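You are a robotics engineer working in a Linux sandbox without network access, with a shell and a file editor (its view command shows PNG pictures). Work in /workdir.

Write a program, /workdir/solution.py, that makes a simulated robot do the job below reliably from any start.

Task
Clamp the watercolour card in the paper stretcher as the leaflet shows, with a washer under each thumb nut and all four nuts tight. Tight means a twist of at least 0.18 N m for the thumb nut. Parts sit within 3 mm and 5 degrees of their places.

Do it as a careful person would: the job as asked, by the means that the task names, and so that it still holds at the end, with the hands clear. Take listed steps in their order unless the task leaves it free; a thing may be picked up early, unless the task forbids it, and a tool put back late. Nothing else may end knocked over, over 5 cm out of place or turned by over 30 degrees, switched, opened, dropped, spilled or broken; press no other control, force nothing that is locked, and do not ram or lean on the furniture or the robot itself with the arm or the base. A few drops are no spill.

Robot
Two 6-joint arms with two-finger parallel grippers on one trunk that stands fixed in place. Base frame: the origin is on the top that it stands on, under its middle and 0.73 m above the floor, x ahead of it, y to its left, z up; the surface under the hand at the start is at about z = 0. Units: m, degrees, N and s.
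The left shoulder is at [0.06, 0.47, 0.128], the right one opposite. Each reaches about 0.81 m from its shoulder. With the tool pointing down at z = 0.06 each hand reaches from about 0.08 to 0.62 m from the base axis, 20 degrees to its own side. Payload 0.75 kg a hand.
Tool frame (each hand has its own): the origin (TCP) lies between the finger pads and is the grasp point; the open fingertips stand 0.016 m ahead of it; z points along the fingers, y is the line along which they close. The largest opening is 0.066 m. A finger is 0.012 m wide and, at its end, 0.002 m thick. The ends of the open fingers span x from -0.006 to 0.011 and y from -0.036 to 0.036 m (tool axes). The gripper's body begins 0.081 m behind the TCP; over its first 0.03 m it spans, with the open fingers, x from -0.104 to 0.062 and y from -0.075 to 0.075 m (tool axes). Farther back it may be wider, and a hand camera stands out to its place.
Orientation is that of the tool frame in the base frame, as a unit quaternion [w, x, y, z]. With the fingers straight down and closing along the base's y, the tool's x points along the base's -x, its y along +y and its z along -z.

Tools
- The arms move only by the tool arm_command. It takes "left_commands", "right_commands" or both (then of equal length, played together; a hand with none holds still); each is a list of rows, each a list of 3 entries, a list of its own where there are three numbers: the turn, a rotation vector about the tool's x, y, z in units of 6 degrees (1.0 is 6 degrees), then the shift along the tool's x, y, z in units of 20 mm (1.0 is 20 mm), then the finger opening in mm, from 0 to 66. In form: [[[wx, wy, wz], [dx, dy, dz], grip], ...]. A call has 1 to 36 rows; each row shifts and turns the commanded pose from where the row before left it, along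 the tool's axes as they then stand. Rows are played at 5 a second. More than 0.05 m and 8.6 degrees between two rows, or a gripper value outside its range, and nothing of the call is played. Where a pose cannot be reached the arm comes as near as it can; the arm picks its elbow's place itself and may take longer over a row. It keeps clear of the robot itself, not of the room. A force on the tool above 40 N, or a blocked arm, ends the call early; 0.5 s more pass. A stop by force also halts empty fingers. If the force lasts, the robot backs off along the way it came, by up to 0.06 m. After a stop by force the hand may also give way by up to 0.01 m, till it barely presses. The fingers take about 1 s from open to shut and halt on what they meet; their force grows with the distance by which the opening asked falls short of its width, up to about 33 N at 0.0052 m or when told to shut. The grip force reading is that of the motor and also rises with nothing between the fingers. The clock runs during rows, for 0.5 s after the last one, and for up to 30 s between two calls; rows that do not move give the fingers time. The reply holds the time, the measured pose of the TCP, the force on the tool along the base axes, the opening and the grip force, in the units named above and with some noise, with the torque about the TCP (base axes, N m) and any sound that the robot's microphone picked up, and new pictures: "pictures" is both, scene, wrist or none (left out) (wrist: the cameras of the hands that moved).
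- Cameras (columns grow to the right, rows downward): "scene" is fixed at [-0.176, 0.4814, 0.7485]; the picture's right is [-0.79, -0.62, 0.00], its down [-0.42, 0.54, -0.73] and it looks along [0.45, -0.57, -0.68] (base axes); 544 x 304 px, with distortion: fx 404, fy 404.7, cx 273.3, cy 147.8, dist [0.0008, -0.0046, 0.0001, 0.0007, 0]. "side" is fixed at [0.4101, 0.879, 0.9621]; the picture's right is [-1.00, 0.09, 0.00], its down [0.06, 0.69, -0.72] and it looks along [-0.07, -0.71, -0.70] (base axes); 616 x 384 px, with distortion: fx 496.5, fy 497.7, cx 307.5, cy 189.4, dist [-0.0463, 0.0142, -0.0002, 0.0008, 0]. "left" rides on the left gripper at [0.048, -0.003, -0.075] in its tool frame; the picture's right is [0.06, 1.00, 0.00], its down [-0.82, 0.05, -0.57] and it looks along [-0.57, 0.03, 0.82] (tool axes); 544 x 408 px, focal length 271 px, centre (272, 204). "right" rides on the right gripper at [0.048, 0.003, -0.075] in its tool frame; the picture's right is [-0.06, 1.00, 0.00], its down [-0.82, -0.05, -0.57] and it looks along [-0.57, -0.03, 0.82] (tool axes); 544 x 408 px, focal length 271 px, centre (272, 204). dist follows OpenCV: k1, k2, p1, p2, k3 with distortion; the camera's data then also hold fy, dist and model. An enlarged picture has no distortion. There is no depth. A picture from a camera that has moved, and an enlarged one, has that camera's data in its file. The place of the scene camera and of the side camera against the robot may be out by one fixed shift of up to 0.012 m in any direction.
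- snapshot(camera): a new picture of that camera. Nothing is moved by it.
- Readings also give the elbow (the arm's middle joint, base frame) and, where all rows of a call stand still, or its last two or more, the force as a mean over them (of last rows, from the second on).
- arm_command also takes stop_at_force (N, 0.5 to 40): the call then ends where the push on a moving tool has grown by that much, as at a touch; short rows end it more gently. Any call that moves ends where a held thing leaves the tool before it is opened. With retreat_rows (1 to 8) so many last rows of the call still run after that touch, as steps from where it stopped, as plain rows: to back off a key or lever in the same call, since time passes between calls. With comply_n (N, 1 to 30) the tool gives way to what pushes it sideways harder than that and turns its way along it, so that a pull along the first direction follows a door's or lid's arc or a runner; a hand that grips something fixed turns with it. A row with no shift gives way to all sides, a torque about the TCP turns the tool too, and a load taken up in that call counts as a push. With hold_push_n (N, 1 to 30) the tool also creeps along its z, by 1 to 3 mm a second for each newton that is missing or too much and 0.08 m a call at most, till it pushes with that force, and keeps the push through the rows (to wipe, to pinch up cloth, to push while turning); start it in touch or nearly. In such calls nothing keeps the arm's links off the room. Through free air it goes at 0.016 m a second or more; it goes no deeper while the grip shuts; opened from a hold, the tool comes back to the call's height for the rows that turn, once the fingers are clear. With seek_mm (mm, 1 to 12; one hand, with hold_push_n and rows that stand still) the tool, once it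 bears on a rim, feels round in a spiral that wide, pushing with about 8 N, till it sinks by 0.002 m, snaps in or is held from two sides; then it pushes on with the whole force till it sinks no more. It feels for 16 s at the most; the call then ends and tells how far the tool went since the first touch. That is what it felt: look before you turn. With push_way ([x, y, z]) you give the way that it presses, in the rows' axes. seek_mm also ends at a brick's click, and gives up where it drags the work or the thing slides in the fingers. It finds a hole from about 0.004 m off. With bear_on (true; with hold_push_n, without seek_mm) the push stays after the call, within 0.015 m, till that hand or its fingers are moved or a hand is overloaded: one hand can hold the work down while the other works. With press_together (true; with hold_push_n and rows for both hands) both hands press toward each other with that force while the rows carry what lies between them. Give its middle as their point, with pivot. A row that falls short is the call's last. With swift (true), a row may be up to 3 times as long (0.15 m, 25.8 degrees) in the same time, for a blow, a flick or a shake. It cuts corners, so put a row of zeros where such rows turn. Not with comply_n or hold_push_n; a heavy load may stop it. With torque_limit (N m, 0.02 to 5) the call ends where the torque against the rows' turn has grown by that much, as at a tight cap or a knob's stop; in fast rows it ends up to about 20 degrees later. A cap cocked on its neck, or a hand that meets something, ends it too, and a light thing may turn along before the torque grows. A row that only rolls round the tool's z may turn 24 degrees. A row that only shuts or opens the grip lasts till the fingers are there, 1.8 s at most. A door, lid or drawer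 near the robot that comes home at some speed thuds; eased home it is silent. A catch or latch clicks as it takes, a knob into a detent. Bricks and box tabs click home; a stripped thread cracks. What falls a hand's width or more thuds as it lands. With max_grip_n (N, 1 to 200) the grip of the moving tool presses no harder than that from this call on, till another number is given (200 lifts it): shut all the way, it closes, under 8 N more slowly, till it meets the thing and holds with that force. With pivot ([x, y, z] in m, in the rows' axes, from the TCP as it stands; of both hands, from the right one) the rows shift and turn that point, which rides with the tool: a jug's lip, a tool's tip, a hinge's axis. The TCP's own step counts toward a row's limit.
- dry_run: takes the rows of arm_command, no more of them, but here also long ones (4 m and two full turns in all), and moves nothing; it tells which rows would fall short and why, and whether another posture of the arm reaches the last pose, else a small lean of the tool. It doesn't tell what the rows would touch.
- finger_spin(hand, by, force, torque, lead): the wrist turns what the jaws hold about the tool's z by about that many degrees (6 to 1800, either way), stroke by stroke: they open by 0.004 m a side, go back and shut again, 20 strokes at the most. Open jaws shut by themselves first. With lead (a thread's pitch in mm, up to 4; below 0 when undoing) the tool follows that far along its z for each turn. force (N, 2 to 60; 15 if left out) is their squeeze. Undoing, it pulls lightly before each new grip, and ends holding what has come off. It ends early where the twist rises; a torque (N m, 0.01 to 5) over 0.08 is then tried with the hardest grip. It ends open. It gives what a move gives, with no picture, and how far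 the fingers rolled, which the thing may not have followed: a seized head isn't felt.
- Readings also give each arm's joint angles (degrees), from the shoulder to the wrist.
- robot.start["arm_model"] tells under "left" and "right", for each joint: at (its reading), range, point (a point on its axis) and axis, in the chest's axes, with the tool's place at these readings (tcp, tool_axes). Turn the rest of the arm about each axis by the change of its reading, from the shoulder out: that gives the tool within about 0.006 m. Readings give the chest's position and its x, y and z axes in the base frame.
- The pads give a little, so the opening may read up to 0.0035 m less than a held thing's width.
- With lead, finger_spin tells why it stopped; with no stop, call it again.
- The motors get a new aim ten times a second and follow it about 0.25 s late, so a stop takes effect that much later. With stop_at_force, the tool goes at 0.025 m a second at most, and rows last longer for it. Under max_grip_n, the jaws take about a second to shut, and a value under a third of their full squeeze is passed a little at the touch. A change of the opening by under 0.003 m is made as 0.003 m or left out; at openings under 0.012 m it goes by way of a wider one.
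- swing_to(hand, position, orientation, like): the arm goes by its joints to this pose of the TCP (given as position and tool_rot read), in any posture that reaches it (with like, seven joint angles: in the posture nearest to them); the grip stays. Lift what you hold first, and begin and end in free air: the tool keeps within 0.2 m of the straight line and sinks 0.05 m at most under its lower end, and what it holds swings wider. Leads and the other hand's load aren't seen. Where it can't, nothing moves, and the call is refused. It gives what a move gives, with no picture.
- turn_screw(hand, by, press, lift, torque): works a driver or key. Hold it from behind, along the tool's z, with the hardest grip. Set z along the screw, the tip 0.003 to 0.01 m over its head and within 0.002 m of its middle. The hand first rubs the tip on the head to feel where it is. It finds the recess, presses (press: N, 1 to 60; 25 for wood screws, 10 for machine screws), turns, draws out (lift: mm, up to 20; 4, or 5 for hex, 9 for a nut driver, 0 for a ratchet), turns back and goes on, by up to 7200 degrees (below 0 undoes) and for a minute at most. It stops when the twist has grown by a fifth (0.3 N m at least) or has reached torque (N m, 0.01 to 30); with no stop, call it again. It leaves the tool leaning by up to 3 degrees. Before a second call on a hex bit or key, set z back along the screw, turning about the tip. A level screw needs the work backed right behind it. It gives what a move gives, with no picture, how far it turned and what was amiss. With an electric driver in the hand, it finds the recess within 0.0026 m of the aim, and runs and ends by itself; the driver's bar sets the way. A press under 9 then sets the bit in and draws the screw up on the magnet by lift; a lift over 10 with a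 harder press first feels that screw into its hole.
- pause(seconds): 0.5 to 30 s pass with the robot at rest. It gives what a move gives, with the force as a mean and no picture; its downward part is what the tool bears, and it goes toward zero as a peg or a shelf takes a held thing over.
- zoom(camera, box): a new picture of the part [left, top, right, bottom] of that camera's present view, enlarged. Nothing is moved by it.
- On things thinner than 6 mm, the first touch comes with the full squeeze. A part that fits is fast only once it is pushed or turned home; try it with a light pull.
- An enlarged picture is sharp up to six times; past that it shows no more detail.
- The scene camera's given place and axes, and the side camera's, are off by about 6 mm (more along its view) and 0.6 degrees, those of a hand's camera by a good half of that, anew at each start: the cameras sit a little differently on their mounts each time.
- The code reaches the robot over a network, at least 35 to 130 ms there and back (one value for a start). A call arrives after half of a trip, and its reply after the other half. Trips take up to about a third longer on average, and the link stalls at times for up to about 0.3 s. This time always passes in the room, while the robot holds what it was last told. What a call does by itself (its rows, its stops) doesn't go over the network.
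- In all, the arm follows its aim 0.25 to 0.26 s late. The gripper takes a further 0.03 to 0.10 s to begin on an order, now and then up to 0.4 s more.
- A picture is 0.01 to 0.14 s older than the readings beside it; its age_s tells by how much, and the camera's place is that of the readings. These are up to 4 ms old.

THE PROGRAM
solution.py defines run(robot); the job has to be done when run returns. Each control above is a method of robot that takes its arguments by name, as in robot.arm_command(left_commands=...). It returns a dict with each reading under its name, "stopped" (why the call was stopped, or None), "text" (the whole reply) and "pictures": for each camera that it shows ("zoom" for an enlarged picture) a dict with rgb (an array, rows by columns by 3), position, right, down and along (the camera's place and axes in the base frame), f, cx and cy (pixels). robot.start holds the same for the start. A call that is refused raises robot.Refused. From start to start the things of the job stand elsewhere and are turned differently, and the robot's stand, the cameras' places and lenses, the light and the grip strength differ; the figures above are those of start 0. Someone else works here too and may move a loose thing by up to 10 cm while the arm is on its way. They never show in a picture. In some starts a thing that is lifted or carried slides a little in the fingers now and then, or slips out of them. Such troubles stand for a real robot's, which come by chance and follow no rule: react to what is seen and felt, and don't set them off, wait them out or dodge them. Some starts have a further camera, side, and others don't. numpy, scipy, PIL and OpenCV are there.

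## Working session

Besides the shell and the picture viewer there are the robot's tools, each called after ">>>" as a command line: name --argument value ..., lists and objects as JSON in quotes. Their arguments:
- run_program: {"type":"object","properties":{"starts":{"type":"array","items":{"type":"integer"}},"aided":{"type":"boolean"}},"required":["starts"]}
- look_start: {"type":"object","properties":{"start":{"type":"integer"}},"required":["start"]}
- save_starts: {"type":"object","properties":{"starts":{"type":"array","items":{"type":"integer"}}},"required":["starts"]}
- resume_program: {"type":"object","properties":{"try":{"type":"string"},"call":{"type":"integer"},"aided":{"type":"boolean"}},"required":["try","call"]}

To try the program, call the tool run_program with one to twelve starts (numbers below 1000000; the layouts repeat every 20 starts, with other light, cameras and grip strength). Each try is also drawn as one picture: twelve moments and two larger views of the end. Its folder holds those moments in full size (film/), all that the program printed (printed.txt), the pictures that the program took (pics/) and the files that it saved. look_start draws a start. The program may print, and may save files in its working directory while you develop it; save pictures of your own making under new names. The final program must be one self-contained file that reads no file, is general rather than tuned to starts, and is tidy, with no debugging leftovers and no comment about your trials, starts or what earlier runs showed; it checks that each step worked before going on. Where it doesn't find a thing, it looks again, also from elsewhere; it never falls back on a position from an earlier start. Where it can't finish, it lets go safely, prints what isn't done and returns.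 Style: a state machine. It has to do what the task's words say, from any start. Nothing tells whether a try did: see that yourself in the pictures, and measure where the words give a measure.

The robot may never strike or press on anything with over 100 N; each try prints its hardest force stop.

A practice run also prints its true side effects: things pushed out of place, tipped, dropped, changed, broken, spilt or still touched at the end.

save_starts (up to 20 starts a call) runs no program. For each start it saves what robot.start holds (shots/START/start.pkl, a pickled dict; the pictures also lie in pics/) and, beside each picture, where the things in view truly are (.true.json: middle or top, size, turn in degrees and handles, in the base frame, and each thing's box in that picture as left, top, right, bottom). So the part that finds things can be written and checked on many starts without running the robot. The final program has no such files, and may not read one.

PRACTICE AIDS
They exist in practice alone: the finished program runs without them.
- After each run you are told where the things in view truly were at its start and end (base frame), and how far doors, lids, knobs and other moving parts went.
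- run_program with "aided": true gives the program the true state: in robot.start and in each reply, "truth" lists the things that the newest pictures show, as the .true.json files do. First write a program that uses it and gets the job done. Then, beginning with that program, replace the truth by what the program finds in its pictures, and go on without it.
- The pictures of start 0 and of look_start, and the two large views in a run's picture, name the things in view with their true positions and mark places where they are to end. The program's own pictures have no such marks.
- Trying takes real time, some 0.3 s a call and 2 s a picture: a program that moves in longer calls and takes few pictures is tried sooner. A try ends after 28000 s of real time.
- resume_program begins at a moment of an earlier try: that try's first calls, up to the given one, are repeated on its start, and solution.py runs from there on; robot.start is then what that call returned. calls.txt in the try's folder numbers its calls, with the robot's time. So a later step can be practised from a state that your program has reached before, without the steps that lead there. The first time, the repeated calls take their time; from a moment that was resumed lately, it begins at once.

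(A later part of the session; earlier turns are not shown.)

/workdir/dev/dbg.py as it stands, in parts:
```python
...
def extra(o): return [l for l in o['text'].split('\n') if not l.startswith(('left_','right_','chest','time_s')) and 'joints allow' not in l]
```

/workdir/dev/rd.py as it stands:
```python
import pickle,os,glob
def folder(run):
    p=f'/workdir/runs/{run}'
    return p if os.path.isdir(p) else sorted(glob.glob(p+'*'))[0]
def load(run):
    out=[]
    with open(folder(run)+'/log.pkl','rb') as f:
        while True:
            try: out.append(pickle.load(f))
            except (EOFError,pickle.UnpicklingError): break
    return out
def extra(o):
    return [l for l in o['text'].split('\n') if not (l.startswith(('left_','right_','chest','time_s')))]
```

View /workdir/dev/m.png

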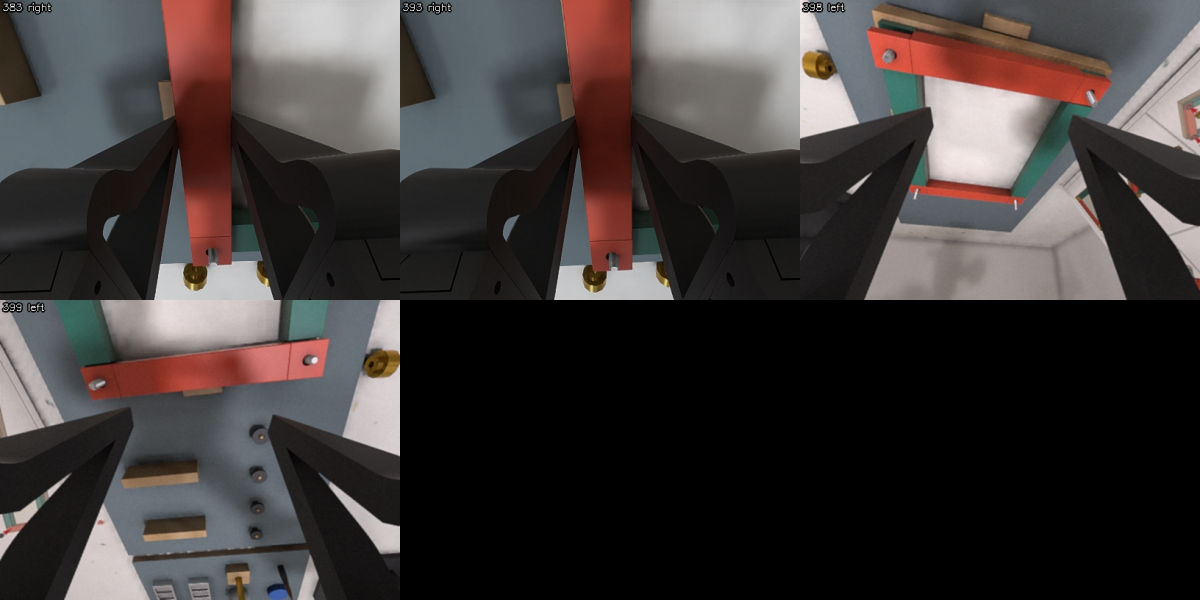

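```bash
cd /workdir; sed -n 20,60p runs/025_start11/out.txt | cut -c1-200; echo ...; sed -n 84,165p runs/025_start11/out.txt | cut -c1-200
```

```text
   candidate washer 0.73 0.65 [292.7  198.65  20.21]
   candidate washer 0.69 0.61 [291.7  254.78  18.41]
   candidate washer 0.48 0.02 [342.98 256.84  21.08]
   candidate washer 0.48 0.31 [186.75 -53.82  18.52]
   candidate washer 0.46 0.10 [ 432.15 -403.29   16.6 ]
   candidate washer 0.40 0.23 [ 383.45 -528.45   10.9 ]
[30 t=120 r=144 c=34] CHOOSE 
[30 t=120 r=144 c=34] INSPECT card [413. 170.  41.]
   inspect card [411.25 171.12  40.67] tilt 0 0.87 [0.78 0.98]
[32 t=147 r=151 c=34] PLAN 
   move right cost 24 seat 0 pitch 90 [-17.   0. 105.] [ 353.47 -109.17   35.  ]
[32 t=147 r=154 c=35] TAKE 
   check card 0.83 0.19 [ 0.28  0.02  0.17  1.29 -0.01  0.77]     TRUE err [-1.1  0.3  0.4] dyaw 0.1 tilt 0/0 [0.42, 0.172, 0.041] #34
TROUBLE the card has been moved
[34 t=159 r=158 c=36] RECOVER 
[35 t=160 r=158 c=36] CHOOSE 
[35 t=160 r=158 c=36] INSPECT card [411. 171.  41.]
   inspect card [411.15 171.05  40.52] tilt 0 0.86 [0.78 0.98]
[38 t=175 r=164 c=36] PLAN 
   move right cost 25 seat 0 pitch 90 [-17.   0. 105.] [ 353.47 -109.17   35.  ]
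[38 t=175 r=166 c=37] TAKE 
   check card 0.84 0.18 [ 0.25 -0.    0.19  1.34 -0.09  0.77]     TRUE err [-1.2  0.2  0.3] dyaw 0.1 tilt 0/0 [0.42, 0.172, 0.041] #40
TROUBLE the card has been moved
[40 t=186 r=169 c=38] RECOVER 
[41 t=187 r=169 c=38] CHOOSE 
[41 t=187 r=169 c=38] INSPECT card [411. 171.  41.]
   inspect card [410.93 171.49  41.13] tilt 0 0.87 [0.78 0.98]
[44 t=200 r=175 c=38] PLAN 
   move right cost 29 seat 0 pitch 90 [-37.   0. 105.] [ 353.47 -109.17   35.  ]
[44 t=200 r=176 c=39] TAKE 
   check card 0.88 0.54 [ 0.29 -0.02  0.11  1.78 -0.46  0.39]     TRUE err [-0.9  0.2  0.5] dyaw 0.1 tilt 0/0 [0.42, 0.172, 0.041] #46
   before [ 0.26 -0.29  0.12  0.46  0.02  0.85] [0.3 0.6 2.3]
   check card 0.87 0.47 [ 0.26  0.04  0.08 -0.22 -0.16 -0.07]     TRUE err [-1.2  0.1  0.5] dyaw 0.0 tilt 0/0 [0.42, 0.172, 0.041] #48
   under [-0.29 -0.01 -0.16  1.72 -2.15  1.01] [-4.6 -8.2  0.8]
   scooped [-0.49  0.09 -0.14 -0.09  0.39 -4.57] [1.  1.3 1.4]
   shut gap 0.3
[52 t=219 r=187 c=40] SEAT 
   measured 0.90 0.75 2 [ 0.17 -0.01 -0.56  2.79  2.65 -2.17]     TRUE err [ 1.  -0.6 -0.5] dyaw -0.1 tilt 18/19 [0.361, -0.101, 0.11] #55
   over [-0.05  0.04  0.02  0.19 -0.01  0.12] [-3.9 -1.1  1.3]
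   down [-0.2  -0.09 -0.13  0.56 -0.27 -0.12] [ 1.1 -0.1  1.9]
   out [-0.37  0.1  -0.23 -0.35 -0.12  0.71] [ 4.  -0.7 -3.6]
...
   inspect long bar [ 173.24 -153.06    9.92] tilt 179 0.86 [0.81 0.94]
[90 t=305 r=237 c=44] PLAN 
   move right cost 49 seat None pitch 180 [45.19  0.   14.  ] [323.13 -50.   180.  ]
[90 t=305 r=239 c=45] TAKE 
   check long bar 0.98 0.97 [-0.39 -0.01 -0.01  0.29 -0.43 -0.36]     TRUE err [ 0.1 -0.4 -0.4] dyaw 0.2 tilt 180/179 [0.18, -0.152, 0.01] #91
   check long bar 0.98 0.97 [-0.46 -0.02  0.04 -0.08  0.11 -0.32]     TRUE err [-0.  -0.3 -0.8] dyaw 0.2 tilt 180/179 [0.18, -0.152, 0.01] #92
   at grasp [ 0.23  0.03  0.19 -0.37 -0.77  0.97] [-0.2 -0.1  3.6]
   check long bar 0.98 0.98 [-0.42 -0.01 -0.   -0.04  0.04 -0.25]     TRUE err [-0.  -0.3 -1. ] dyaw 0.2 tilt 180/179 [0.18, -0.152, 0.01] #93
   shut gap 25.2
   grip long bar 0.99 1.00 0.99 [ 0.12  0.32 -0.42 -1.44 -0.21 -2.09] gap 25.2
   lifted TRUE err [-0.1 -1.  -0.3] dyaw -0.5 tilt 179/178 [0.178, -0.154, 0.04] #95
[95 t=317 r=246 c=46] HOLD_OUT 
TROUBLE the long bar cannot be put there as it is held
[95 t=317 r=246 c=46] RECOVER 
[99 t=325 r=250 c=47] CHOOSE 
[99 t=325 r=250 c=47] INSPECT long bar [ 353. -355.   19.]
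   inspect long bar [ 353.89 -353.91   19.86] tilt 1 0.93 [0.96 0.91]
[101 t=331 r=252 c=48] PLAN 
   move right cost 2 seat 1 pitch 0 [ 3.   0.  10.5] [ 271.13 -109.24   44.01]
[101 t=331 r=252 c=48] TAKE 
   check long bar 0.93 0.77 [-0.03 -0.05 -0.    0.42 -0.85 -0.76]     TRUE err [ 1.  -0.6 -0.9] dyaw -0.1 tilt 0/0 [0.36, -0.353, 0.02] #102
   check long bar 0.93 0.86 [-0.07 -0.18  0.02  0.23 -0.14 -0.39]     TRUE err [ 1.2 -0.7 -1.3] dyaw -0.0 tilt 0/0 [0.36, -0.353, 0.02] #103
   at grasp [ 0.07  0.18 -0.12 -0.31  0.63  0.58] [ 1.3 -0.2  1.6]
   check long bar 0.94 0.79 [-0.05 -0.11 -0.03  0.44  0.13  0.2 ]     TRUE err [ 1.7 -0.6 -1.1] dyaw -0.1 tilt 0/0 [0.36, -0.353, 0.02] #104
   shut gap 25.2
   grip long bar 0.94 0.91 0.87 [ 0.24 -0.19 -0.13 -0.12 -0.01 -1.56] gap 25.2
   lifted TRUE err [ 1.2 -0.7 -0.7] dyaw -0.4 tilt 0/0 [0.358, -0.353, 0.05] #106
[106 t=341 r=257 c=48] SEAT 
   grip long bar 0.96 0.93 0.91 [ 0.27 -0.07  0.01  0.57  0.05 -0.2 ] gap 25.2
   base 0.00 0.00 4 [0. 0. 0. 0. 0. 0.]
   dab 0 [0. 0. 0. 0. 0. 0.]
   over [ 0.05  0.08 -0.03  0.46  0.18 -0.53] [ 2.1  5.4 -2.7]
   grip long bar 0.95 0.92 0.87 [-0.22  0.04 -0.01  0.11  0.04 -0.13] gap 25.2
   lower [0.28 0.11 0.   0.85 0.74 2.5 ] [0.7 0.6 0.6]     TRUE err [ 0.5 -0.4  0. ] dyaw -0.1 tilt 0/0 [0.278, -0.107, 0.076] #113
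   dab 1 [ 0.    0.    0.04 -0.32 -0.43 -0.  ]
   grip long bar 0.94 0.91 0.88 [ 0.06 -0.08 -0.02  0.46  0.01 -0.11] gap 25.2
   lower [ 0.09 -0.17 -0.19  0.76 -0.27  0.76] [ 0.7  1.3 -4.8]     TRUE err [ 0.1 -0.8 -0.2] dyaw -0.3 tilt 0/0 [0.278, -0.108, 0.084] #114
   over [-0.07 -0.05 -0.17 -0.12 -0.11 -0.15] [ 5.1  6.5 -2. ]
   grip long bar 0.95 0.93 0.88 [ 0.11 -0.    0.02 -0.   -0.02  0.03] gap 25.2
   lower [ 0.32 -0.42  0.06 -0.04  0.1   1.69] [1.3 1.4 1.9]     TRUE err [ 0.3 -0.4  0.2] dyaw 0.0 tilt 1/0 [0.277, -0.108, 0.075] #120
   grip long bar 0.96 0.94 0.87 [ 0.06 -0.07  0.01  0.36 -0.01 -0.01] gap 25.2
   lower [ 0.39  0.15  0.14  0.22 -1.06  0.54] [-0.2  1.8  0.8]     TRUE err [ 0.6 -0.6  0. ] dyaw 0.1 tilt 0/1 [0.277, -0.109, 0.071] #121
   grip long bar 0.95 0.92 0.81 [-0.16 -0.05  0.12 -0.29  0.04  0.53] gap 25.2
   lower [ 0.14  0.14 -0.09  0.29 -0.12  1.08] [ 0.8 -1.1  2.3]     TRUE err [ 0.6  0.3 -0.9] dyaw -0.1 tilt 0/0 [0.277, -0.109, 0.046] #122
[124 t=366 r=275 c=49] VERIFY 
   base 0.95 0.93 255 [ 0.    0.    0.12  0.54  0.01 -0.06]
   seated? 0.90 0.85 2 [ 0.14 -1.84 -0.07 -0.85 -1.07  0.11]     TRUE err [ 0.4 -0.3  0.1] dyaw -0.1 tilt 2/0 [0.277, -0.109, 0.044] #126
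[126 t=372 r=278 c=50] CHOOSE 
[126 t=372 r=278 c=50] INSPECT long bar [ 169. -156.   12.]
   inspect long bar [ 169.47 -154.91    7.97] tilt 179 0.84 [0.79 0.92]
[128 t=377 r=281 c=51] PLAN 
   move right cost 51 seat None pitch 180 [ 3.  0. 17.] [323.67  50.   180.  ]
[128 t=377 r=283 c=52] TAKE 
   check long bar 0.98 0.96 [ 0.17  0.05 -0.03  0.34  0.59 -0.13]     TRUE err [ 0.4  0.7 -0.2] dyaw -0.0 tilt 180/180 [0.176, -0.154, 0.008] #129
   check long bar 0.98 0.98 [ 0.18  0.05 -0.02 -0.14 -0.04  0.02]     TRUE err [ 0.2  0.7 -0.1] dyaw -0.0 tilt 180/180 [0.176, -0.154, 0.008] #130
   at grasp [-0.05 -0.03 -0.05 -0.06 -0.67  0.02] [0.1 0.5 2.8]
   check long bar 0.98 0.98 [ 0.11  0.03 -0.03 -0.03 -0.17 -0.44]     TRUE err [ 0.2  0.5 -0.6] dyaw -0.0 tilt 180/180 [0.176, -0.154, 0.008] #131
   shut gap 25.2
   grip long bar 0.99 1.00 0.99 [ 0.07 -0.24 -0.04  0.06  0.07 -0.73] gap 25.2
   lifted TRUE err [ 0.1  0.2 -0.3] dyaw 0.1 tilt 180/180 [0.175, -0.156, 0.036] #133
[133 t=388 r=288 c=53] HOLD_OUT 
TROUBLE the long bar cannot be put there as it is held
[133 t=388 r=288 c=53] RECOVER 
   grip long bar 0.98 0.97 0.95 [-0.43  0.13 -0.01  1.1   0.13  1.68] gap 25.2
   put down TRUE err [-0.3 -1.1  0.3] dyaw 0.2 tilt 180/180 [0.316, -0.327, 0.021] #137
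[139 t=400 r=295 c=54] CHOOSE 
[139 t=400 r=295 c=54] INSPECT long bar [ 309. -329.   21.]
   inspect long bar [ 309.6  -328.9    19.64] tilt 179 0.95 [0.95 0.95]
[141 t=408 r=298 c=55] PLAN 
   move right cost 32 seat None pitch 180 [ 3.   0.  10.5] [323.67  50.   180.  ]
[141 t=408 r=300 c=56] TAKE 
   check long bar 0.97 0.98 [ 0.1  -0.13  0.04  0.06  0.12  0.01]     TRUE err [ 0.3 -0.6 -0.4] dyaw 0.2 tilt 180/180 [0.316, -0.327, 0.02] #142
   check long bar 0.95 0.89 [ 0.13 -0.15  0.06  0.07 -0.03 -0.44]     TRUE err [ 0.4 -0.7 -0.8] dyaw 0.2 tilt 180/180 [0.316, -0.327, 0.02] #143
   at grasp [-0.12  0.04  0.02 -0.25 -0.27  0.24] [0.5 0.1 1.8]
   check long bar 0.95 0.91 [ 0.13 -0.24  0.04 -0.01 -0.14  0.05]     TRUE err [ 0.4 -0.8 -0.7] dyaw 0.2 tilt 180/180 [0.316, -0.327, 0.02] #144
   shut gap 25.2
   grip long bar 0.95 0.94 0.89 [-0.18 -0.09 -0.05  0.75  0.15 -1.78] gap 25.2
   lifted TRUE err [-0.  -0.8  0.3] dyaw 0.1 tilt 180/180 [0.314, -0.329, 0.049] #146
[146 t=419 r=305 c=56] HOLD_OUT 
TROUBLE the long bar cannot be put there as it is held
[146 t=419 r=305 c=56] RECOVER 
   grip long bar 0.95 0.94 0.90 [-0.24 -0.02  0.01  0.34  0.03 -0.12] gap 25.2
```

```bash
cd /workdir; sed -n 1,60p runs/025_start1/out.txt | cut -c1-200; tail -42 runs/025_start1/out.txt | cut -c1-200
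```

```text
[0 t=0 r=0 c=1] LOCATE 
[0 t=0 r=3 c=2] CALIBRATE 
   calibrated left [0.77 0.48 0.61 0.44 0.18 0.47 0.37 0.88 0.77 0.58 0.4  0.47 0.37 0.54]
   calibrated right [0.72 0.56 0.49 1.04 0.39 0.55 0.49 0.45 0.78 0.42 0.48 0.5  0.47 0.52]
[26 t=106 r=61 c=15] SURVEY 
   candidate card 0.86 0.63 [424.6  171.81  41.57]
   candidate card 0.61 0.05 [  99.8  -269.47   21.87]
   candidate card 0.53 0.17 [127.84 251.26  33.79]
   candidate long bar 0.94 0.87 [ 364.29 -293.19   19.5 ]
   candidate long bar 0.79 0.69 [ 426.43 -532.59   13.3 ]
   candidate short bar 0.94 0.98 [ 364.35 -473.68   19.35]
   candidate short bar 0.92 0.90 [ 318.32 -395.33   19.3 ]
   candidate thumb nut 0.74 0.79 [158.5   93.4    7.91]
   candidate thumb nut 0.69 0.63 [188.85 128.32  12.83]
   candidate thumb nut 0.67 0.70 [160.52 246.99   8.97]
   candidate thumb nut 0.64 0.53 [ 185.61 -198.71   12.78]
   candidate washer 0.88 0.80 [304.59 200.32  23.11]
   candidate washer 0.87 0.81 [304.86 257.59  22.69]
   candidate washer 0.83 0.81 [304.46  86.06  22.07]
   candidate washer 0.58 0.34 [ 443.66 -458.03   15.81]
   candidate washer 0.47 0.11 [ 393.52 -361.78   20.55]
   candidate washer 0.40 0.19 [358.47 258.63  33.62]
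[38 t=171 r=167 c=38] CHOOSE 
[38 t=171 r=167 c=38] INSPECT card [425. 172.  42.]
   inspect card [425.33 172.12  41.46] tilt 0 0.90 [0.83 0.98]
[42 t=189 r=174 c=38] PLAN 
   move right cost 25 seat 0 pitch 90 [-27.   0. 105.] [ 364.18 -107.97   35.  ]
[42 t=189 r=176 c=40] TAKE 
   check card 0.84 0.47 [-0.08  0.21  0.06 -1.55  0.2  -0.51]     TRUE err [-0.6  0.3 -0.1] dyaw 0.1 tilt 0/0 [0.42, 0.172, 0.041] #44
   before [ 0.22 -0.42  0.   -0.33  1.09 -0.37] [0.5 1.4 2.6]
   check card 0.80 0.15 [-0.07  0.12 -0.04  0.02  0.24 -0.02]     TRUE err [-0.6  0.6 -0.1] dyaw 0.0 tilt 0/0 [0.42, 0.172, 0.041] #47
TROUBLE the card has been moved
[47 t=205 r=182 c=40] RECOVER 
[48 t=206 r=183 c=40] CHOOSE 
[48 t=206 r=183 c=40] INSPECT card [424. 172.  41.]
   inspect card [425.42 172.23  41.78] tilt 0 0.91 [0.85 0.98]
[51 t=224 r=189 c=41] PLAN 
   move right cost 24 seat 0 pitch 90 [-27.   0. 105.] [ 364.18 -107.97   35.  ]
[51 t=224 r=191 c=42] TAKE 
   check card 0.85 0.48 [-0.12  0.19  0.08 -1.56 -0.17 -0.84]     TRUE err [-0.6  0.1 -0.1] dyaw 0.1 tilt 0/0 [0.42, 0.172, 0.041] #53
   before [ 0.02 -0.13  0.42  0.17  0.52  0.39] [0.8 1.  2. ]
   check card 0.80 0.14 [-0.06  0.12  0.02 -0.06  0.23 -0.12]     TRUE err [-0.6  0.3 -0.2] dyaw 0.0 tilt 0/0 [0.42, 0.172, 0.041] #56
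TROUBLE the card has been moved
[56 t=240 r=197 c=42] RECOVER 
[57 t=241 r=197 c=42] CHOOSE 
[57 t=241 r=197 c=42] INSPECT card [424. 172.  41.]
   inspect card [424.79 172.09  41.26] tilt 0 0.89 [0.83 0.98]
[60 t=253 r=202 c=43] PLAN 
   move right cost 26 seat 0 pitch 90 [-27.   0. 105.] [ 364.18 -107.97   35.  ]
[60 t=253 r=203 c=44] TAKE 
   check card 0.84 0.47 [-0.06  0.17  0.13 -0.85  0.24 -0.41]     TRUE err [-0.5  0.4 -0.2] dyaw 0.1 tilt 0/0 [0.42, 0.172, 0.041] #62
   before [ 0.19  0.34 -0.19 -0.8  -0.02  1.03] [-3.6 -5.4  1.1]
   check card 0.80 0.14 [-0.03  0.13  0.07  0.02  0.2  -0.  ]     TRUE err [-0.4  0.6 -0.2] dyaw 0.0 tilt 0/0 [0.42, 0.172, 0.041] #65
TROUBLE the card has been moved
[65 t=268 r=209 c=45] RECOVER 
[66 t=269 r=209 c=45] CHOOSE 
[66 t=269 r=209 c=45] INSPECT card [424. 172.  41.]
   inspect card [425.14 171.79  41.42] tilt 0 0.90 [0.83 0.98]
[71 t=292 r=218 c=45] PLAN 
   move right cost 30 seat 0 pitch 90 [-47.   0. 105.] [ 364.18 -107.97   35.  ]
[265 t=716 r=472 c=72] CHOOSE 
[265 t=716 r=472 c=72] SURVEY 
   candidate washer 0.88 0.81 [305.33 143.14  22.04]
   candidate washer 0.47 0.39 [337.75  24.16  20.32]
   candidate washer 0.47 0.31 [ 450.21 -239.95   27.81]
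   candidate washer 0.39 0.22 [384.35 206.44  36.49]
   candidate washer 0.33 0.19 [449.21 207.02  36.83]
   candidate washer 0.42 0.26 [ 261.28 -137.92   17.79]
   candidate washer 0.36 0.19 [386.26 206.88  35.94]
   candidate washer 0.35 0.20 [438.79 206.69  36.4 ]
   candidate washer 0.34 0.20 [450.97 206.13  38.17]
[284 t=795 r=521 c=82] CHOOSE 
[284 t=795 r=521 c=82] SURVEY 
   candidate washer 0.87 0.78 [305.37 142.97  21.43]
   candidate washer 0.54 0.41 [ 334.84 -239.77   20.8 ]
   candidate washer 0.46 0.24 [ 450.09 -238.98   27.09]
   candidate washer 0.36 0.20 [384.55 206.16  37.27]
   candidate washer 0.34 0.19 [450.73 206.93  36.81]
   candidate washer 0.35 0.18 [460.12 207.67  34.89]
   candidate washer 0.33 0.20 [397.79 207.63  34.96]
[303 t=874 r=567 c=90] CHOOSE 
[303 t=874 r=567 c=90] SURVEY 
   candidate washer 0.88 0.82 [305.32 142.92  21.42]
   candidate washer 0.58 0.47 [339.29  18.99  18.75]
   candidate washer 0.56 0.48 [ 335.42 -240.79   15.71]
   candidate washer 0.49 0.24 [ 449.68 -236.91   21.13]
   candidate washer 0.38 0.24 [384.41 206.48  36.37]
   candidate washer 0.43 0.33 [ 197.29 -217.15   13.24]
   candidate washer 0.36 0.20 [386.34 206.64  36.37]
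   candidate washer 0.34 0.16 [435.59 206.61  36.09]
   candidate washer 0.33 0.21 [454.77 208.07  33.45]
[322 t=951 r=605 c=99] CHOOSE 
[322 t=951 r=605 c=99] SURVEY 
   candidate washer 0.90 0.85 [305.06 143.03  21.85]
   candidate washer 0.54 0.41 [ 336.95 -238.09   22.83]
   candidate washer 0.49 0.45 [ 265.79 -136.06   15.77]
   candidate washer 0.49 0.19 [ 448.14 -237.22   20.72]
   candidate washer 0.35 0.22 [382.17 206.89  32.28]
   candidate washer 0.40 0.25 [453.94 209.77  32.22]
   candidate washer 0.34 0.21 [386.21 206.54  37.55]
[341 t=1031 r=642 c=107] CHOOSE 
END [('thumb nut', False), ('thumb nut', False), ('thumb nut', False), ('thumb nut', False), ('washer', False), ('washer', False), ('washer', False)] 4
```

```bash
cd /workdir; sed -n 122,136p runs/025_start9/out.txt | cut -c1-220; echo ...; sed -n 880,952p runs/025_start9/out.txt | cut -c1-220
```

```text
   move right cost 3 seat 0 pitch 0 [ 3.   0.  10.5] [ 431.81 -107.56   43.92]
[129 t=327 r=285 c=51] TAKE 
   check long bar 0.96 0.93 [-0.04 -0.19  0.   -0.12 -0.67 -0.38]     TRUE err [-1.5 -0.6  0.2] dyaw 0.0 tilt 0/0 [0.36, -0.353, 0.02] #130
   check long bar 0.95 0.86 [ 0.1  -0.18  0.01  0.5  -0.12 -0.16]     TRUE err [-1.  -0.8  0.1] dyaw 0.0 tilt 0/0 [0.36, -0.353, 0.02] #131
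   at grasp [-0.04  0.22  0.02  0.21  0.81  0.46] [0.8 1.4 1.9]
   check long bar 0.95 0.86 [ 0.04 -0.14  0.01  0.31 -0.19 -0.28]     TRUE err [-0.7 -0.9 -0.2] dyaw 0.0 tilt 0/0 [0.36, -0.353, 0.02] #132
   shut gap 25.4
   grip long bar 0.95 0.94 0.87 [-0.38 -0.26  0.13  0.27  0.12  2.69] gap 25.4
   lifted TRUE err [-1.1 -1.1  0.5] dyaw -0.0 tilt 1/0 [0.359, -0.351, 0.047] #134
[134 t=336 r=290 c=51] SEAT 
TROUBLE the right arm was stopped on its way
[135 t=339 r=292 c=51] RECOVER 
[136 t=340 r=292 c=51] CHOOSE 
[136 t=340 r=292 c=51] INSPECT long bar [ 362. -322.   25.]
   inspect long bar [ 370.18 -331.33   28.69] tilt 85 0.15 [0.23 0.06]
...
      nut 0.83 [-0.43 -1.19 13.53]     TRUE err [-0.7 -0.4  0.7]  tilt 0/0 [0.277, 0.007, 0.064] #792
      centred [-0.43 -1.19 13.53] [-2.8  5.9 -1. ] 792
      nut 0.87 [-0.75  2.26 16.15]     TRUE err [-0.9  0.3  1. ]  tilt 0/0 [0.277, 0.007, 0.064] #793
      centred [ 2.79 -0.6  12.27] [0.1 0.7 1.4] 795
   pull [0.   0.18 0.26 0.32 0.32] friction 0.08 [ 0.3 -0.3 -0. ] gap 23.3     TRUE err [ 1.   1.3 12.3]  tilt 180/0 [0.277, 0.007, 0.064] #801
[803 t=1614 r=1213 c=140] VERIFY 
   base 0.73 0.69 384 [ 0.    0.   -0.26 -0.74  1.71  0.21]
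   seated? 0.87 0.85 2 [-0.23 -0.02  0.    0.26  0.58  0.53]     TRUE err [-0.5  0.4  0.5]  tilt 0/0 [0.277, 0.007, 0.064] #805
[805 t=1620 r=1216 c=141] CHOOSE 
[805 t=1620 r=1216 c=141] INSPECT thumb nut [177. -50.  12.]
   inspect thumb nut [177.89 -48.98  12.47] tilt 91 0.82 [0.9  0.74]
[808 t=1639 r=1225 c=144] PLAN 
   move right cost 56 seat None pitch 105 [5.35 0.   7.85] [274.79  55.59  26.12]
[808 t=1639 r=1232 c=151] TAKE 
TROUBLE there is no free way for the right arm
[808 t=1639 r=1233 c=151] RECOVER 
[809 t=1650 r=1235 c=151] CHOOSE 
[809 t=1650 r=1235 c=151] INSPECT thumb nut [239. 164.  21.]
   inspect thumb nut [238.28 165.78  21.82] tilt 1 0.89 [0.89 0.9 ]
[812 t=1666 r=1243 c=154] PLAN 
   move left cost 12 seat 3 pitch 10 [ 1.78  0.   10.96] [431.49   7.58  69.98]
[812 t=1666 r=1243 c=154] TAKE 
   check thumb nut 0.89 0.80 [ 0.04 -0.11 -0.    0.15 -0.28 -0.69]     TRUE err [-0.5  0.4  1.1]  tilt 0/0 [0.246, 0.163, 0.02] #813
   check thumb nut 0.90 0.82 [ 0.05 -0.1  -0.    0.12 -0.07 -0.19]     TRUE err [-0.3  0.3  0.9]  tilt 0/0 [0.246, 0.163, 0.02] #814
   at grasp [-0.05 -0.03 -0.1  -0.26 -0.07  0.6 ] [-1.3 -1.6  2.1]
   check thumb nut 0.91 0.82 [ 0.14 -0.11 -0.    0.09 -0.15 -0.51]     TRUE err [-0.3  0.2  0.4]  tilt 0/0 [0.246, 0.163, 0.02] #815
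   shut gap 23.1
   grip thumb nut 0.95 0.94 0.86 [-0.62  0.25  0.11 -0.16 -0.04  0.03] gap 23.1
   lifted TRUE err [ 0.2 -0.3  0.1]  tilt 1/0 [0.245, 0.165, 0.05] #817
[817 t=1678 r=1249 c=154] SEAT 
   grip thumb nut 0.88 0.89 0.75 [ 0.22  0.23 -0.16  0.24 -0.07 -0.26] gap 23.1
   base 0.65 0.62 107 [-0.    0.   -0.03  0.82 -0.59 -0.01]
   dab 0 [0. 0. 0. 0. 0. 0.]
   over [-0.14  0.28  0.11 -0.29  0.    0.91] [-0.2 -2.   1.3]
   grip thumb nut 0.85 0.86 0.62 [-0.4   0.28  0.18  0.    0.04 -0.01] gap 23.1
   lower [ 0.46  0.08 -0.07 -0.58 -0.07 -2.69] [ 4.9 -7.   6.7]     TRUE err [-0.5 -0.2  0.8]  tilt 0/0 [0.441, 0.007, 0.07] #820
   grip thumb nut 0.85 0.86 0.62 [-0.24  0.15  0.15 -0.02  0.05  0.01] gap 23.1
   lower [ 0.25  0.08 -0.07 -0.53  0.01  0.31] [ 0.1 -0.8  7. ]     TRUE err [-0.4 -0.1  0.8]  tilt 0/0 [0.441, 0.007, 0.07] #821
   grip thumb nut 0.85 0.86 0.62 [-0.31  0.29  0.15  0.02  0.04 -0.04] gap 23.1
   lower [ 0.4   0.12 -0.07 -0.55 -0.08  0.76] [ 1.6 -3.   8. ]     TRUE err [-0.5 -0.2  0.7]  tilt 0/0 [0.441, 0.007, 0.07] #822
[824 t=1691 r=1260 c=155] VERIFY 
   base 0.72 0.47 758 [ 0.   -0.   -0.   -0.73 -0.39 -0.01]
   seated? 0.84 0.77 2 [ 0.38 -0.46  0.    0.49  0.41  6.91]     TRUE err [-0.1 -0.1  0.9]  tilt 1/0 [0.441, 0.007, 0.07] #826
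[826 t=1696 r=1263 c=155] TIGHTEN 
   stance left cost 24 lean 7
      nut 0.83 [ 0.19  0.77 42.71]     TRUE err [-0.3  0.   0.9]  tilt 1/0 [0.441, 0.007, 0.07] #827
      nut 0.81 [-0.51  0.88 11.17]     TRUE err [-0.5 -0.1  0.8]  tilt 1/0 [0.441, 0.007, 0.07] #828
      centred [-0.51  0.88 11.17] [ 2.4 -1.8  1.3] 828
      nut 0.88 [ 1.95 -2.34  5.91]     TRUE err [-1.3  0.2  0.6]  tilt 0/0 [0.441, 0.007, 0.07] #829
      centred [ 0.15  0.06 11.29] [-0.7 -0.3  0.7] 832
   stroke  gap 23.5 [  9.3 -11.4   3.3] 0.14 0.06     TRUE err [0.7 0.6 8.6]  tilt 172/0 [0.44, 0.007, 0.069] #835
      nut 0.88 [1.01 1.33 4.73]     TRUE err [-0.6 -0.2  0.7]  tilt 1/0 [0.44, 0.007, 0.069] #836
      centred [1.21 2.22 7.19] [-6.1  7.3 -1.7] 837
      nut 0.89 [ 0.87 -0.87  9.29]     TRUE err [-0.6  0.3  1. ]  tilt 1/0 [0.44, 0.007, 0.069] #838
      centred [ 0.87 -0.87  9.29] [-6.7  8.5 -2.2] 838
   stroke  gap 21.5 [ 3.3 -4.7 -3.3] 0.12 0.07     TRUE err [-6.6  2.5  2.6]  tilt 173/1 [0.446, 0.007, 0.071] #841
      nut 0.85 [8.42 4.57 4.26]     TRUE err [-0.9 -0.4  0.8]  tilt 1/0 [0.448, 0.006, 0.069] #842
      centred [-0.04 -0.23 13.38] [-8.2  9.3 -2.3] 843
      nut 0.89 [-1.26  1.07 10.58]     TRUE err [-0.4  0.   1. ]  tilt 1/0 [0.448, 0.006, 0.069] #844
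      centred [ 1.98 -0.55 10.86] [-8.   9.4 -1.9] 846
   stroke  gap 21.5 [-4.5  4.2 -5.3] 0.07 0.10     TRUE err [-2.8  1.7  2.6]  tilt 174/1 [0.445, 0.007, 0.072] #849
      nut 0.86 [3.34 6.8  2.98]     TRUE err [-0.8 -0.6  0.1]  tilt 1/0 [0.449, 0.005, 0.069] #850
      centred [-1.09  2.87  8.29] [11.2 -9.5 -4.2] 853
      nut 0.89 [19.22 31.88 14.74]     TRUE err [-0.4  0.2  0.8]  tilt 1/0 [0.443, 0.004, 0.068] #854
      centred [17.28 32.44 15.38] [14.2 -0.9 13.4] 860
TROUBLE the fingers missed a thumb nut
[862 t=1774 r=1355 c=157] RECOVER 
TROUBLE the left arm was stopped: stopped in row 2 (left hand): the arm was blocked (hand on something outside); the commanded pose is now the measured one
[864 t=1776 r=1358 c=157] RECOVER 
TROUBLE the left arm cannot reach that far
[865 t=1777 r=1360 c=157] RECOVER 
TROUBLE the left arm cannot reach that far
[865 t=1777 r=1360 c=157] RECOVER 
```

```bash
cd /workdir; sed -n 456,486p runs/025_start13/out.txt | cut -c1-200; echo ...;  sed -n 826,872p runs/025_start13/out.txt | cut -c1-200; echo; sed -n 668,684p runs/025_start15/out.txt | cut -c1-200; sed -n 340,352p runs/025_start0/out.txt | cut -c1-200
```

```text
   lifted TRUE err [ 0.   0.3 -0.9]  tilt 13/0 [0.3, 0.307, 0.054] #401
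[401 t=886 r=634 c=84] PUT_DOWN 
   grip washer 0.76 0.76 0.57 [ 0.37 -0.73  0.09  0.91 -0.01 -1.3 ] gap 17.7
   put down TRUE err [-1.2  0.4 -0.5]  tilt 0/14 [0.227, 0.001, 0.018] #404
[406 t=895 r=643 c=85] INSPECT washer [240.   4.  17.]
   inspect washer [240.41   3.82  13.26] tilt 0 0.90 [0.9  0.93]
[408 t=904 r=647 c=85] PLAN 
TROUBLE neither hand can get at the washer
[408 t=904 r=648 c=86] RECOVER 
[409 t=906 r=648 c=86] CHOOSE 
[409 t=906 r=648 c=86] INSPECT washer [240.   4.  13.]
   inspect washer [240.22   3.92  13.29] tilt 1 0.95 [0.95 0.96]
[411 t=910 r=650 c=86] PLAN 
TROUBLE neither hand can get at the washer
[411 t=910 r=651 c=87] RECOVER 
[412 t=912 r=652 c=87] CHOOSE 
[412 t=912 r=652 c=87] INSPECT washer [240.   4.  13.]
   inspect washer [240.76   3.73  14.06] tilt 1 0.89 [0.86 0.94]
[414 t=919 r=656 c=88] PLAN 
   move right cost 12 seat 0 pitch 4 [ 3.    0.   13.14] [ 290.07 -169.94   57.2 ]
[414 t=919 r=656 c=88] TAKE 
   check washer 0.08 0.02 [ 0.    0.04  0.    1.59 -1.03  0.05]     TRUE err [ -7.3 -30.8   0.1]  tilt 0/0 [0.235, 0.031, 0.014] #416
TROUBLE the washer has been moved
[416 t=933 r=661 c=88] RECOVER 
[417 t=934 r=661 c=88] CHOOSE 
[417 t=934 r=661 c=88] INSPECT washer [241.   4.  14.]
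   inspect washer [240.61   3.55   9.47] tilt 2 0.17 [0.18 0.16]
   inspect washer [249.37  32.75  13.41] tilt 1 0.86 [0.76 0.95]
[423 t=958 r=671 c=90] PLAN 
   move right cost 14 seat 0 pitch 8 [ 3.    0.   13.47] [ 290.07 -169.94   57.2 ]
[423 t=958 r=671 c=91] TAKE 
...
      centred [ 0.36  0.87 13.41] [-3.2  3.4 -2.1] 756
      nut 0.89 [ 0.09  0.07 14.53]     TRUE err [ 0.7 -0.9  1.2]  tilt 0/0 [0.442, 0.055, 0.064] #757
      centred [ 1.73 -0.79  9.26] [-1.6  1.8  0.5] 758
   stroke stopped in row 16 (left hand): the torque grew by the amount gap 23.7 [-2.5  3.3  0. ] 0.05 0.09     TRUE err [-0.5 -1.1 10.7]  tilt 180/0 [0.441, 0.056, 0.064] #761
      nut 0.82 [-1.23  0.54  7.95]     TRUE err [-1.3  1.2  0.5]  tilt 0/0 [0.441, 0.056, 0.064] #764
      centred [-1.23  0.54  7.95] [ 9.7 -9.9 -0.4] 764
      nut 0.82 [-1.29  0.5   8.11]     TRUE err [-1.3  1.2  0.6]  tilt 0/0 [0.441, 0.056, 0.064] #765
      centred [ 2.78 -0.25 11.95] [-8.1  8.7 -1.8] 769
   pull [0.   0.14 0.23 0.29 0.33] friction 0.06 [-0.7  -0.3   0.09] gap 23.4     TRUE err [-0.2 -2.7 12.3]  tilt 180/0 [0.441, 0.056, 0.064] #775
[777 t=1739 r=1329 c=136] VERIFY 
   base 0.67 0.59 336 [-0.    0.    1.19  0.1   1.61 -0.18]
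   seated? 0.88 0.83 2 [-0.06 -1.37  0.   -0.68 -0.74 -0.78]     TRUE err [-0.5  0.4 -0.9]  tilt 1/0 [0.441, 0.056, 0.064] #779
[779 t=1746 r=1333 c=137] CHOOSE 
[779 t=1746 r=1333 c=137] INSPECT thumb nut [197. 313.   9.]
TROUBLE there is no free way for the left arm
[780 t=1752 r=1336 c=137] RECOVER 
[781 t=1754 r=1336 c=137] CHOOSE 
[781 t=1754 r=1336 c=137] INSPECT thumb nut [197. 313.   9.]
TROUBLE there is no free way for the left arm
[782 t=1755 r=1337 c=138] RECOVER 
[783 t=1756 r=1338 c=138] CHOOSE 
[783 t=1756 r=1338 c=138] INSPECT thumb nut [197. 313.   9.]
TROUBLE there is no free way for the left arm
[783 t=1756 r=1338 c=138] RECOVER 
[784 t=1757 r=1338 c=138] CHOOSE 
[784 t=1757 r=1338 c=138] INSPECT thumb nut [197. 313.   9.]
   inspect thumb nut [195.85 312.88   8.67] tilt 0 0.90 [0.92 0.9 ]
[786 t=1766 r=1342 c=138] PLAN 
   move left cost 40 seat None pitch 10 [ 0.91  0.   10.96] [238.96  47.93  21.38]
[786 t=1766 r=1343 c=139] TAKE 
   check thumb nut 0.90 0.80 [ 0.02 -0.27  0.   -0.58  0.55  1.34]     TRUE err [-1.5 -0.2  2. ]  tilt 0/0 [0.181, 0.311, 0.008] #787
   check thumb nut 0.87 0.68 [-0.14 -0.23 -0.    0.14  0.04  0.1 ]     TRUE err [-1.4 -0.2  2.1]  tilt 0/0 [0.181, 0.311, 0.008] #788
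   at grasp [ 0.17 -0.13 -0.08 -0.64  0.74  0.17] [-0.3 -1.7  2.5]
   check thumb nut 0.86 0.63 [-0.12 -0.26 -0.   -0.34 -0.06  0.11]     TRUE err [-1.7 -0.2  2.2]  tilt 0/0 [0.181, 0.311, 0.008] #789
   shut gap 23.1
   grip thumb nut 0.81 0.74 0.51 [-0.32 -0.46 -0.03 -2.34 -0.09 -1.63] gap 23.1
   lifted TRUE err [-2.  -0.   1.9]  tilt 0/0 [0.183, 0.31, 0.039] #791
[791 t=1777 r=1348 c=139] PUT_DOWN 
TROUBLE the left arm was stopped on its way
[792 t=1779 r=1350 c=139] RECOVER 
[794 t=1781 r=1351 c=139] CHOOSE 
[794 t=1781 r=1351 c=139] INSPECT thumb nut [232. 225.  25.]
   inspect thumb nut [228.62 232.83  30.32] tilt 4 0.06 [0.   0.12]
   inspect thumb nut [218.46 272.43  19.79] tilt 1 0.88 [0.88 0.91]
[798 t=1798 r=1363 c=145] PLAN 
   move left cost 39 seat None pitch 5 [ 0.96  0.   10.99] [238.96  47.93  21.38]
[798 t=1798 r=1364 c=146] TAKE 

   lower [-0.42  0.07 -0.24 -0.23 -1.02  3.59] [ 1.6 -0.9  2.2]     TRUE err [ 0.3 -0.4 -0.7]  tilt 0/0 [0.441, 0.056, 0.072] #675
   dab 7 [ 0.   -0.    0.26 -0.44  1.58  0.  ]
   grip washer 0.95 0.95 0.88 [-0.13 -0.08 -0.03 -0.02 -0.03  0.03] gap 19.1
   lower [ 0.1   0.13  0.01  0.06  1.18 -0.54] [-5.4  7.1 -1.3]     TRUE err [ 0.1  0.2 -0.3]  tilt 0/1 [0.442, 0.058, 0.077] #676
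   over [-0.02 -0.18 -0.03  0.53 -0.01 -1.56] [ 0.7 -2.1  2.3]
   grip washer 0.93 0.93 0.85 [ 0.08  0.04  0.07  0.    0.04 -0.  ] gap 19.1
   lower [-0.42 -0.07  0.09  0.99 -0.79  3.02] [-0.2  0.6  2.5]     TRUE err [ 0.   0.3 -0.2]  tilt 0/1 [0.443, 0.056, 0.071] #684
   dab 8 [-0.   -0.   -0.45 -1.03  1.51 -0.  ]
   grip washer 0.73 0.73 0.65 [ -0.15 -17.39  -0.1   -0.83  -0.04   2.85] gap 19.1
   lower [-12.01 -11.98   0.35   0.07  -0.46  -5.43] [ 0.4  0.2 -3.3]     TRUE err [ 0.5 -1.5 -3.2]  tilt 17/1 [0.441, 0.058, 0.075] #685
TROUBLE the left arm cannot reach that far
[685 t=1241 r=928 c=104] RECOVER 
   grip washer 0.73 0.73 0.56 [ 0.52  5.46  0.15  1.66  0.04 -2.71] gap 19.1
   put down TRUE err [-0.3  0.5 -0.2]  tilt 0/12 [0.407, 0.122, 0.018] #691
[693 t=1252 r=935 c=104] CHOOSE 
[693 t=1252 r=935 c=104] INSPECT washer [297. 262.  20.]
   inspect washer [297.57 261.59  21.7 ] tilt 2 0.87 [0.89 0.87]
   grip washer 0.82 0.82 0.73 [ 0.3  -3.95  0.09 -0.11  0.07  0.28] gap 18.9
   put down TRUE err [-0.7  0.3 -3. ]  tilt 1/23 [0.224, 0.021, 0.027] #307
[309 t=668 r=514 c=72] INSPECT washer [229.  18.  24.]
   inspect washer [226.83  17.07  13.31] tilt 2 0.85 [0.9 0.9]
[311 t=677 r=518 c=73] PLAN 
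TROUBLE neither hand can get at the washer
[311 t=677 r=519 c=74] RECOVER 
[312 t=679 r=520 c=74] CHOOSE 
[312 t=679 r=520 c=74] INSPECT washer [306. 303.  20.]
   inspect washer [304.68 303.48  21.8 ] tilt 2 0.67 [0.82 0.84]
   inspect washer [304.63 303.19  22.11] tilt 1 0.74 [0.84 0.81]
[316 t=694 r=529 c=76] PLAN 
   move left cost 38 seat None pitch 0 [ 3.   0.  12.8] [231.05 -20.34  15.56]
```

```bash
cd /workdir/dev; cat > t_cmd.py <<'E'
"""t_cmd.py run n0 a b: joints and poses per call"""
import sys; sys.path.insert(0,'/workdir/dev')
from rd import load
from dbg import *
run,n0,a,b=sys.argv[1],int(sys.argv[2]),int(sys.argv[3]),int(sys.argv[4])
L=load(run)
for i in range(a,b+1):
    name,k,o=L[i-n0]
    h='left' if 'left_commands' in k or k.get('hand')=='left' else 'right'
    rows=k.get(h+'_commands');s=''
    if rows: s='%2d rot %s sh %s g %.0f'%(len(rows),(6*np.sum([r[0] for r in rows],0)).round(1),(20*np.sum([r[1] for r in rows],0)).round(1),rows[-1][2])
    print(i,h[0],name[:5],s,'| p',(1000*np.array(o[h+'_position'])).round(1),'q',np.array(o[h+'_joint angles'])[[0,1,3,4,5,6]],'gap %.1f'%(1000*o[h+'_finger_gap']),'F',o[h+'_force'],(o['stopped'] or '')[:50],[l[:150] for l in extra(o) if 'reach' in l or 'short' in l])
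E
python3 t_cmd.py 025_start9 0 827 864
```

```text
827 l arm_c 16 rot [-20.4  19.7 -67.3] sh [-35.8 -27.5  27.5] g 37 | p [436.3   7.3 111.9] q [51.3 51.  31.6 -1.1 89.3  2. ] gap 37.1 F [-8.1, 10.2, -1.5]  []
828 l arm_c  5 rot [-0.1  0.9  0.1] sh [ 4.  -0.1 35.1] g 37 | p [438.    4.9  80.3] q [51.3 51.1 37.4 -1.1 83.3  2. ] gap 37.1 F [2.4, -1.8, 1.3]  []
829 l arm_c  9 rot [  -0.   -0. -143.] sh [0. 0. 0.] g 37 | p [437.3   5.5  74.7] q [ 51.3  51.7  37.2  -1.2  83.6 145. ] gap 37.1 F [-0.9, 2.6, -0.9]  []
830 l arm_c  2 rot [0.9 1.4 0.1] sh [ -0.9  -6.7 -16.3] g 37 | p [437.3   5.8  76.6] q [ 51.3  51.5  37.2  -1.2  83.7 144.9] gap 37.1 F [0.5, -0.7, -2.0]  []
831 l arm_c  2 rot [ 0.1  0.3 -0. ] sh [ 0.3 -1.2 -1.5] g 37 | p [438.8   4.9  83.7] q [ 51.2  51.5  36.   -1.2  84.4 144.9] gap 37.1 F [-3.3, 3.6, -2.9]  []
832 l arm_c  2 rot [-1.2 -1.5  0. ] sh [-4.7  3.4 18.5] g 37 | p [439.4   4.8  80.4] q [ 51.   51.5  36.6  -0.8  83.6 144.7] gap 37.1 F [-0.7, -0.3, 0.7]  []
833 l arm_c  1 rot [ 0.6  0.9 -0.1] sh [ 3.7  0.6 -6.6] g 37 | p [440.    5.6  78.8] q [ 51.   51.5  36.9  -0.9  83.4 144.7] gap 37.1 F [-3.4, 4.1, -0.8]  []
834 l arm_c  2 rot [0. 0. 0.] sh [0. 0. 0.] g 0 | p [439.2   4.5  77.1] q [ 51.1  51.6  37.1  -0.9  83.1 144.7] gap 23.4 F [1.7, -2.6, 0.5]  []
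835 l arm_c 26 rot [ -0.  -0. 290.] sh [0. 0. 0.] g 0 | p [439.8   4.2  76.2] q [  51.    51.    38.4   -0.8   81.9 -144.7] gap 23.5 F [9.3, -11.4, 3.3]  []
836 l arm_c  2 rot [0. 0. 0.] sh [0. 0. 0.] g 37 | p [439.1   5.9  72.8] q [  51.    51.    39.1   -0.9   81.7 -144.9] gap 37.4 F [6.8, -9.2, 1.2]  []
837 l arm_c  2 rot [ 0.4 -0.2 -0.4] sh [-1.8  2.7  3.1] g 37 | p [439.    7.1  74.9] q [  51.1   51.    38.7   -1.2   82.3 -144.9] gap 37.4 F [-6.1, 7.3, -1.7]  []
838 l arm_c 16 rot [  -0.    -0.  -289.7] sh [0. 0. 0.] g 37 | p [438.4   5.2  77.7] q [ 51.2  51.5  37.1  -1.1  83.4 144.9] gap 37.4 F [-6.7, 8.5, -2.2]  []
839 l arm_c  1 rot [0.2 0.2 0.1] sh [-1.5 -1.5 -2.5] g 37 | p [438.    5.6  71.6] q [ 51.2  51.5  38.2  -1.1  82.4 144.9] gap 37.4 F [7.7, -10.5, 0.3]  []
840 l arm_c  2 rot [0. 0. 0.] sh [0. 0. 0.] g 0 | p [439.7   7.8  70.8] q [ 51.   51.5  38.3  -1.2  82.6 144.9] gap 23.3 F [6.1, -5.4, -0.5]  []
841 l arm_c 26 rot [  0.  -0. 290.] sh [0. 0. 0.] g 0 | p [438.5   6.1  72.1] q [  51.2   51.5   38.1   -1.2   82.6 -144.6] gap 21.5 F [3.3, -4.7, -3.3]  []
842 l arm_c  2 rot [0. 0. 0.] sh [0. 0. 0.] g 37 | p [440.8   9.6  71.6] q [  50.8   51.5   38.2   -1.4   82.9 -144.9] gap 37.4 F [-0.6, 2.1, -1.6]  []
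843 l arm_c  2 rot [-0.3  0.3 -0.6] sh [10.1 -2.3  1.4] g 37 | p [446.7   3.8  81.4] q [  50.7   52.9   33.8   -1.1   84.4 -145.1] gap 37.4 F [-8.2, 9.3, -2.3]  []
844 l arm_c 16 rot [   0.    -0.  -289.7] sh [0. 0. 0.] g 37 | p [448.    2.1  79.6] q [ 50.6  53.8  32.5  -0.9  84.7 144. ] gap 37.4 F [1.6, -2.9, 0.5]  []
845 l arm_c  2 rot [-0.4 -0.5  0.6] sh [-1.9 -0.5  1.1] g 37 | p [447.8   3.4  78.7] q [ 50.6  53.8  32.6  -0.9  84.9 143.9] gap 37.4 F [4.9, -5.8, 2.4]  []
846 l arm_c  2 rot [-0.1 -0.2 -0. ] sh [-0.6  0.3 -0.5] g 37 | p [446.6   5.2  79. ] q [ 50.6  53.8  32.5  -0.9  85.6 143.9] gap 37.4 F [-8.0, 9.4, -1.9]  []
847 l arm_c  1 rot [ 0.3  0.3 -0. ] sh [ 1.3  2.2 -2. ] g 37 | p [446.6   5.2  79. ] q [ 50.6  53.8  32.5  -0.9  85.6 143.9] gap 37.4 F [-0.2, -1.6, -0.7]  []
848 l arm_c  2 rot [0. 0. 0.] sh [0. 0. 0.] g 0 | p [447.4   5.8  70.7] q [ 50.5  53.8  34.1  -1.   84.2 143.9] gap 23.3 F [-1.6, 1.2, -0.9]  []
849 l arm_c 26 rot [  0.  -0. 290.] sh [0. 0. 0.] g 0 | p [441.4   5.3  73.1] q [  50.8   53.6   33.8   -0.7   85.4 -145.5] gap 21.5 F [-4.5, 4.2, -5.3]  []
850 l arm_c  2 rot [0. 0. 0.] sh [0. 0. 0.] g 37 | p [447.7   9.1  69.9] q [  50.3   53.7   34.4   -1.1   84.6 -145.6] gap 36.4 F [4.9, -4.6, -2.0]  []
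851 l arm_c  2 rot [-0.2 -0.1 -0.8] sh [0.  5.5 2.9] g 37 | p [448.1   8.5  69.9] q [  50.3   54.2   33.2   -1.2   85.3 -145. ] gap 36.1 F [-4.9, 8.0, -6.2]  []
852 l arm_c  2 rot [-0.4  0.4  0.8] sh [ 1.  3. -4.] g 37 | p [450.4   5.5  72.6] q [  50.3   55.1   31.1   -1.1   85.9 -145.3] gap 36.0 F [2.6, -1.0, -4.4]  []
853 l arm_c  2 rot [-0.8  1.   0.1] sh [  2.    3.4 -15.5] g 37 | p [450.5   4.6  76.1] q [  50.4   55.1   30.5   -1.2   86.3 -145.3] gap 36.1 F [11.2, -9.5, -4.2]  []
854 l arm_c 16 rot [   0.    -0.  -290.4] sh [0. 0. 0.] g 37 | p [471.6  23.4  83.6] q [ 48.   54.8  29.6  -2.1  87.1 144.1] gap 35.9 F [13.8, -2.7, 1.2]  []
855 l arm_c  2 rot [-0.7 -0.7 -1.9] sh [-1.3  7.4  2.8] g 37 | p [470.5  24.7  83.4] q [ 48.   53.4  32.4  -2.1  85.6 146.7] gap 35.4 F [5.7, 3.6, -2.6]  []
856 l arm_c  2 rot [-1.4 -0.6  1.2] sh [ 6.1 17.7 14.7] g 37 | p [470.   24.7  83.3] q [ 48.   53.5  32.3  -2.   85.7 146.9] gap 35.1 F [7.3, 7.7, 5.0]  []
857 l arm_c  2 rot [-0.9  0.1  1.4] sh [ 8.5 15.7  2.3] g 37 | p [469.6  24.6  83.3] q [ 48.1  52.9  33.4  -2.   84.9 147.1] gap 34.6 F [16.2, 3.7, 10.1]  []
858 l arm_c  2 rot [-1.  -0.1  1.4] sh [ 7.3 16.2  2.5] g 37 | p [467.8  26.5  84.6] q [ 48.1  52.3  34.3  -2.1  85.  147.1] gap 36.5 F [-7.9, 8.6, -0.9] stopped in row 2 (left hand): the arm was blocked  []
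859 l arm_c  2 rot [-1.8  0.6  3.1] sh [20.3 33.   9.8] g 37 | p [471.2  23.9  84.5] q [ 48.   53.5  32.1  -2.1  85.5 146.7] gap 35.6 F [-3.3, 15.5, 5.2]  []
860 l arm_c  2 rot [-1.6 -1.   1. ] sh [ 4.6 18.2  7.4] g 37 | p [471.1  23.5  84.2] q [ 48.   53.1  32.9  -2.1  84.7 147.2] gap 34.8 F [14.2, -0.9, 13.4]  []
861 l arm_c  1 rot [ 1.8  1.1 -1.5] sh [ -6.8 -20.3  -9.8] g 37 | p [471.3  23.7  84.4] q [ 48.   53.2  32.7  -2.1  84.9 147.2] gap 35.4 F [-0.3, 13.7, 3.8]  []
862 l arm_c  2 rot [0. 0. 0.] sh [0. 0. 0.] g 0 | p [459.2  11.4  79.5] q [ 49.3  53.4  33.3  -1.2  84.  147.2] gap 0.0 F [3.9, 1.6, 4.3]  []
863 l swing  | p [454.6   6.8  81.1] q [ 49.9  54.1  31.6  -1.   85.2 147.2] gap 0.0 F [5.5, 18.7, -3.6]  []
864 l arm_c  2 rot [-0.6 -0.3  0.7] sh [  8.6   9.4 -26.7] g 0 | p [451.7   5.5  86.9] q [ 50.3  56.1  26.5  -1.4  89.3 147.4] gap 0.0 F [8.1, -10.5, 1.6] stopped in row 2 (left hand): the arm was blocked  []
```

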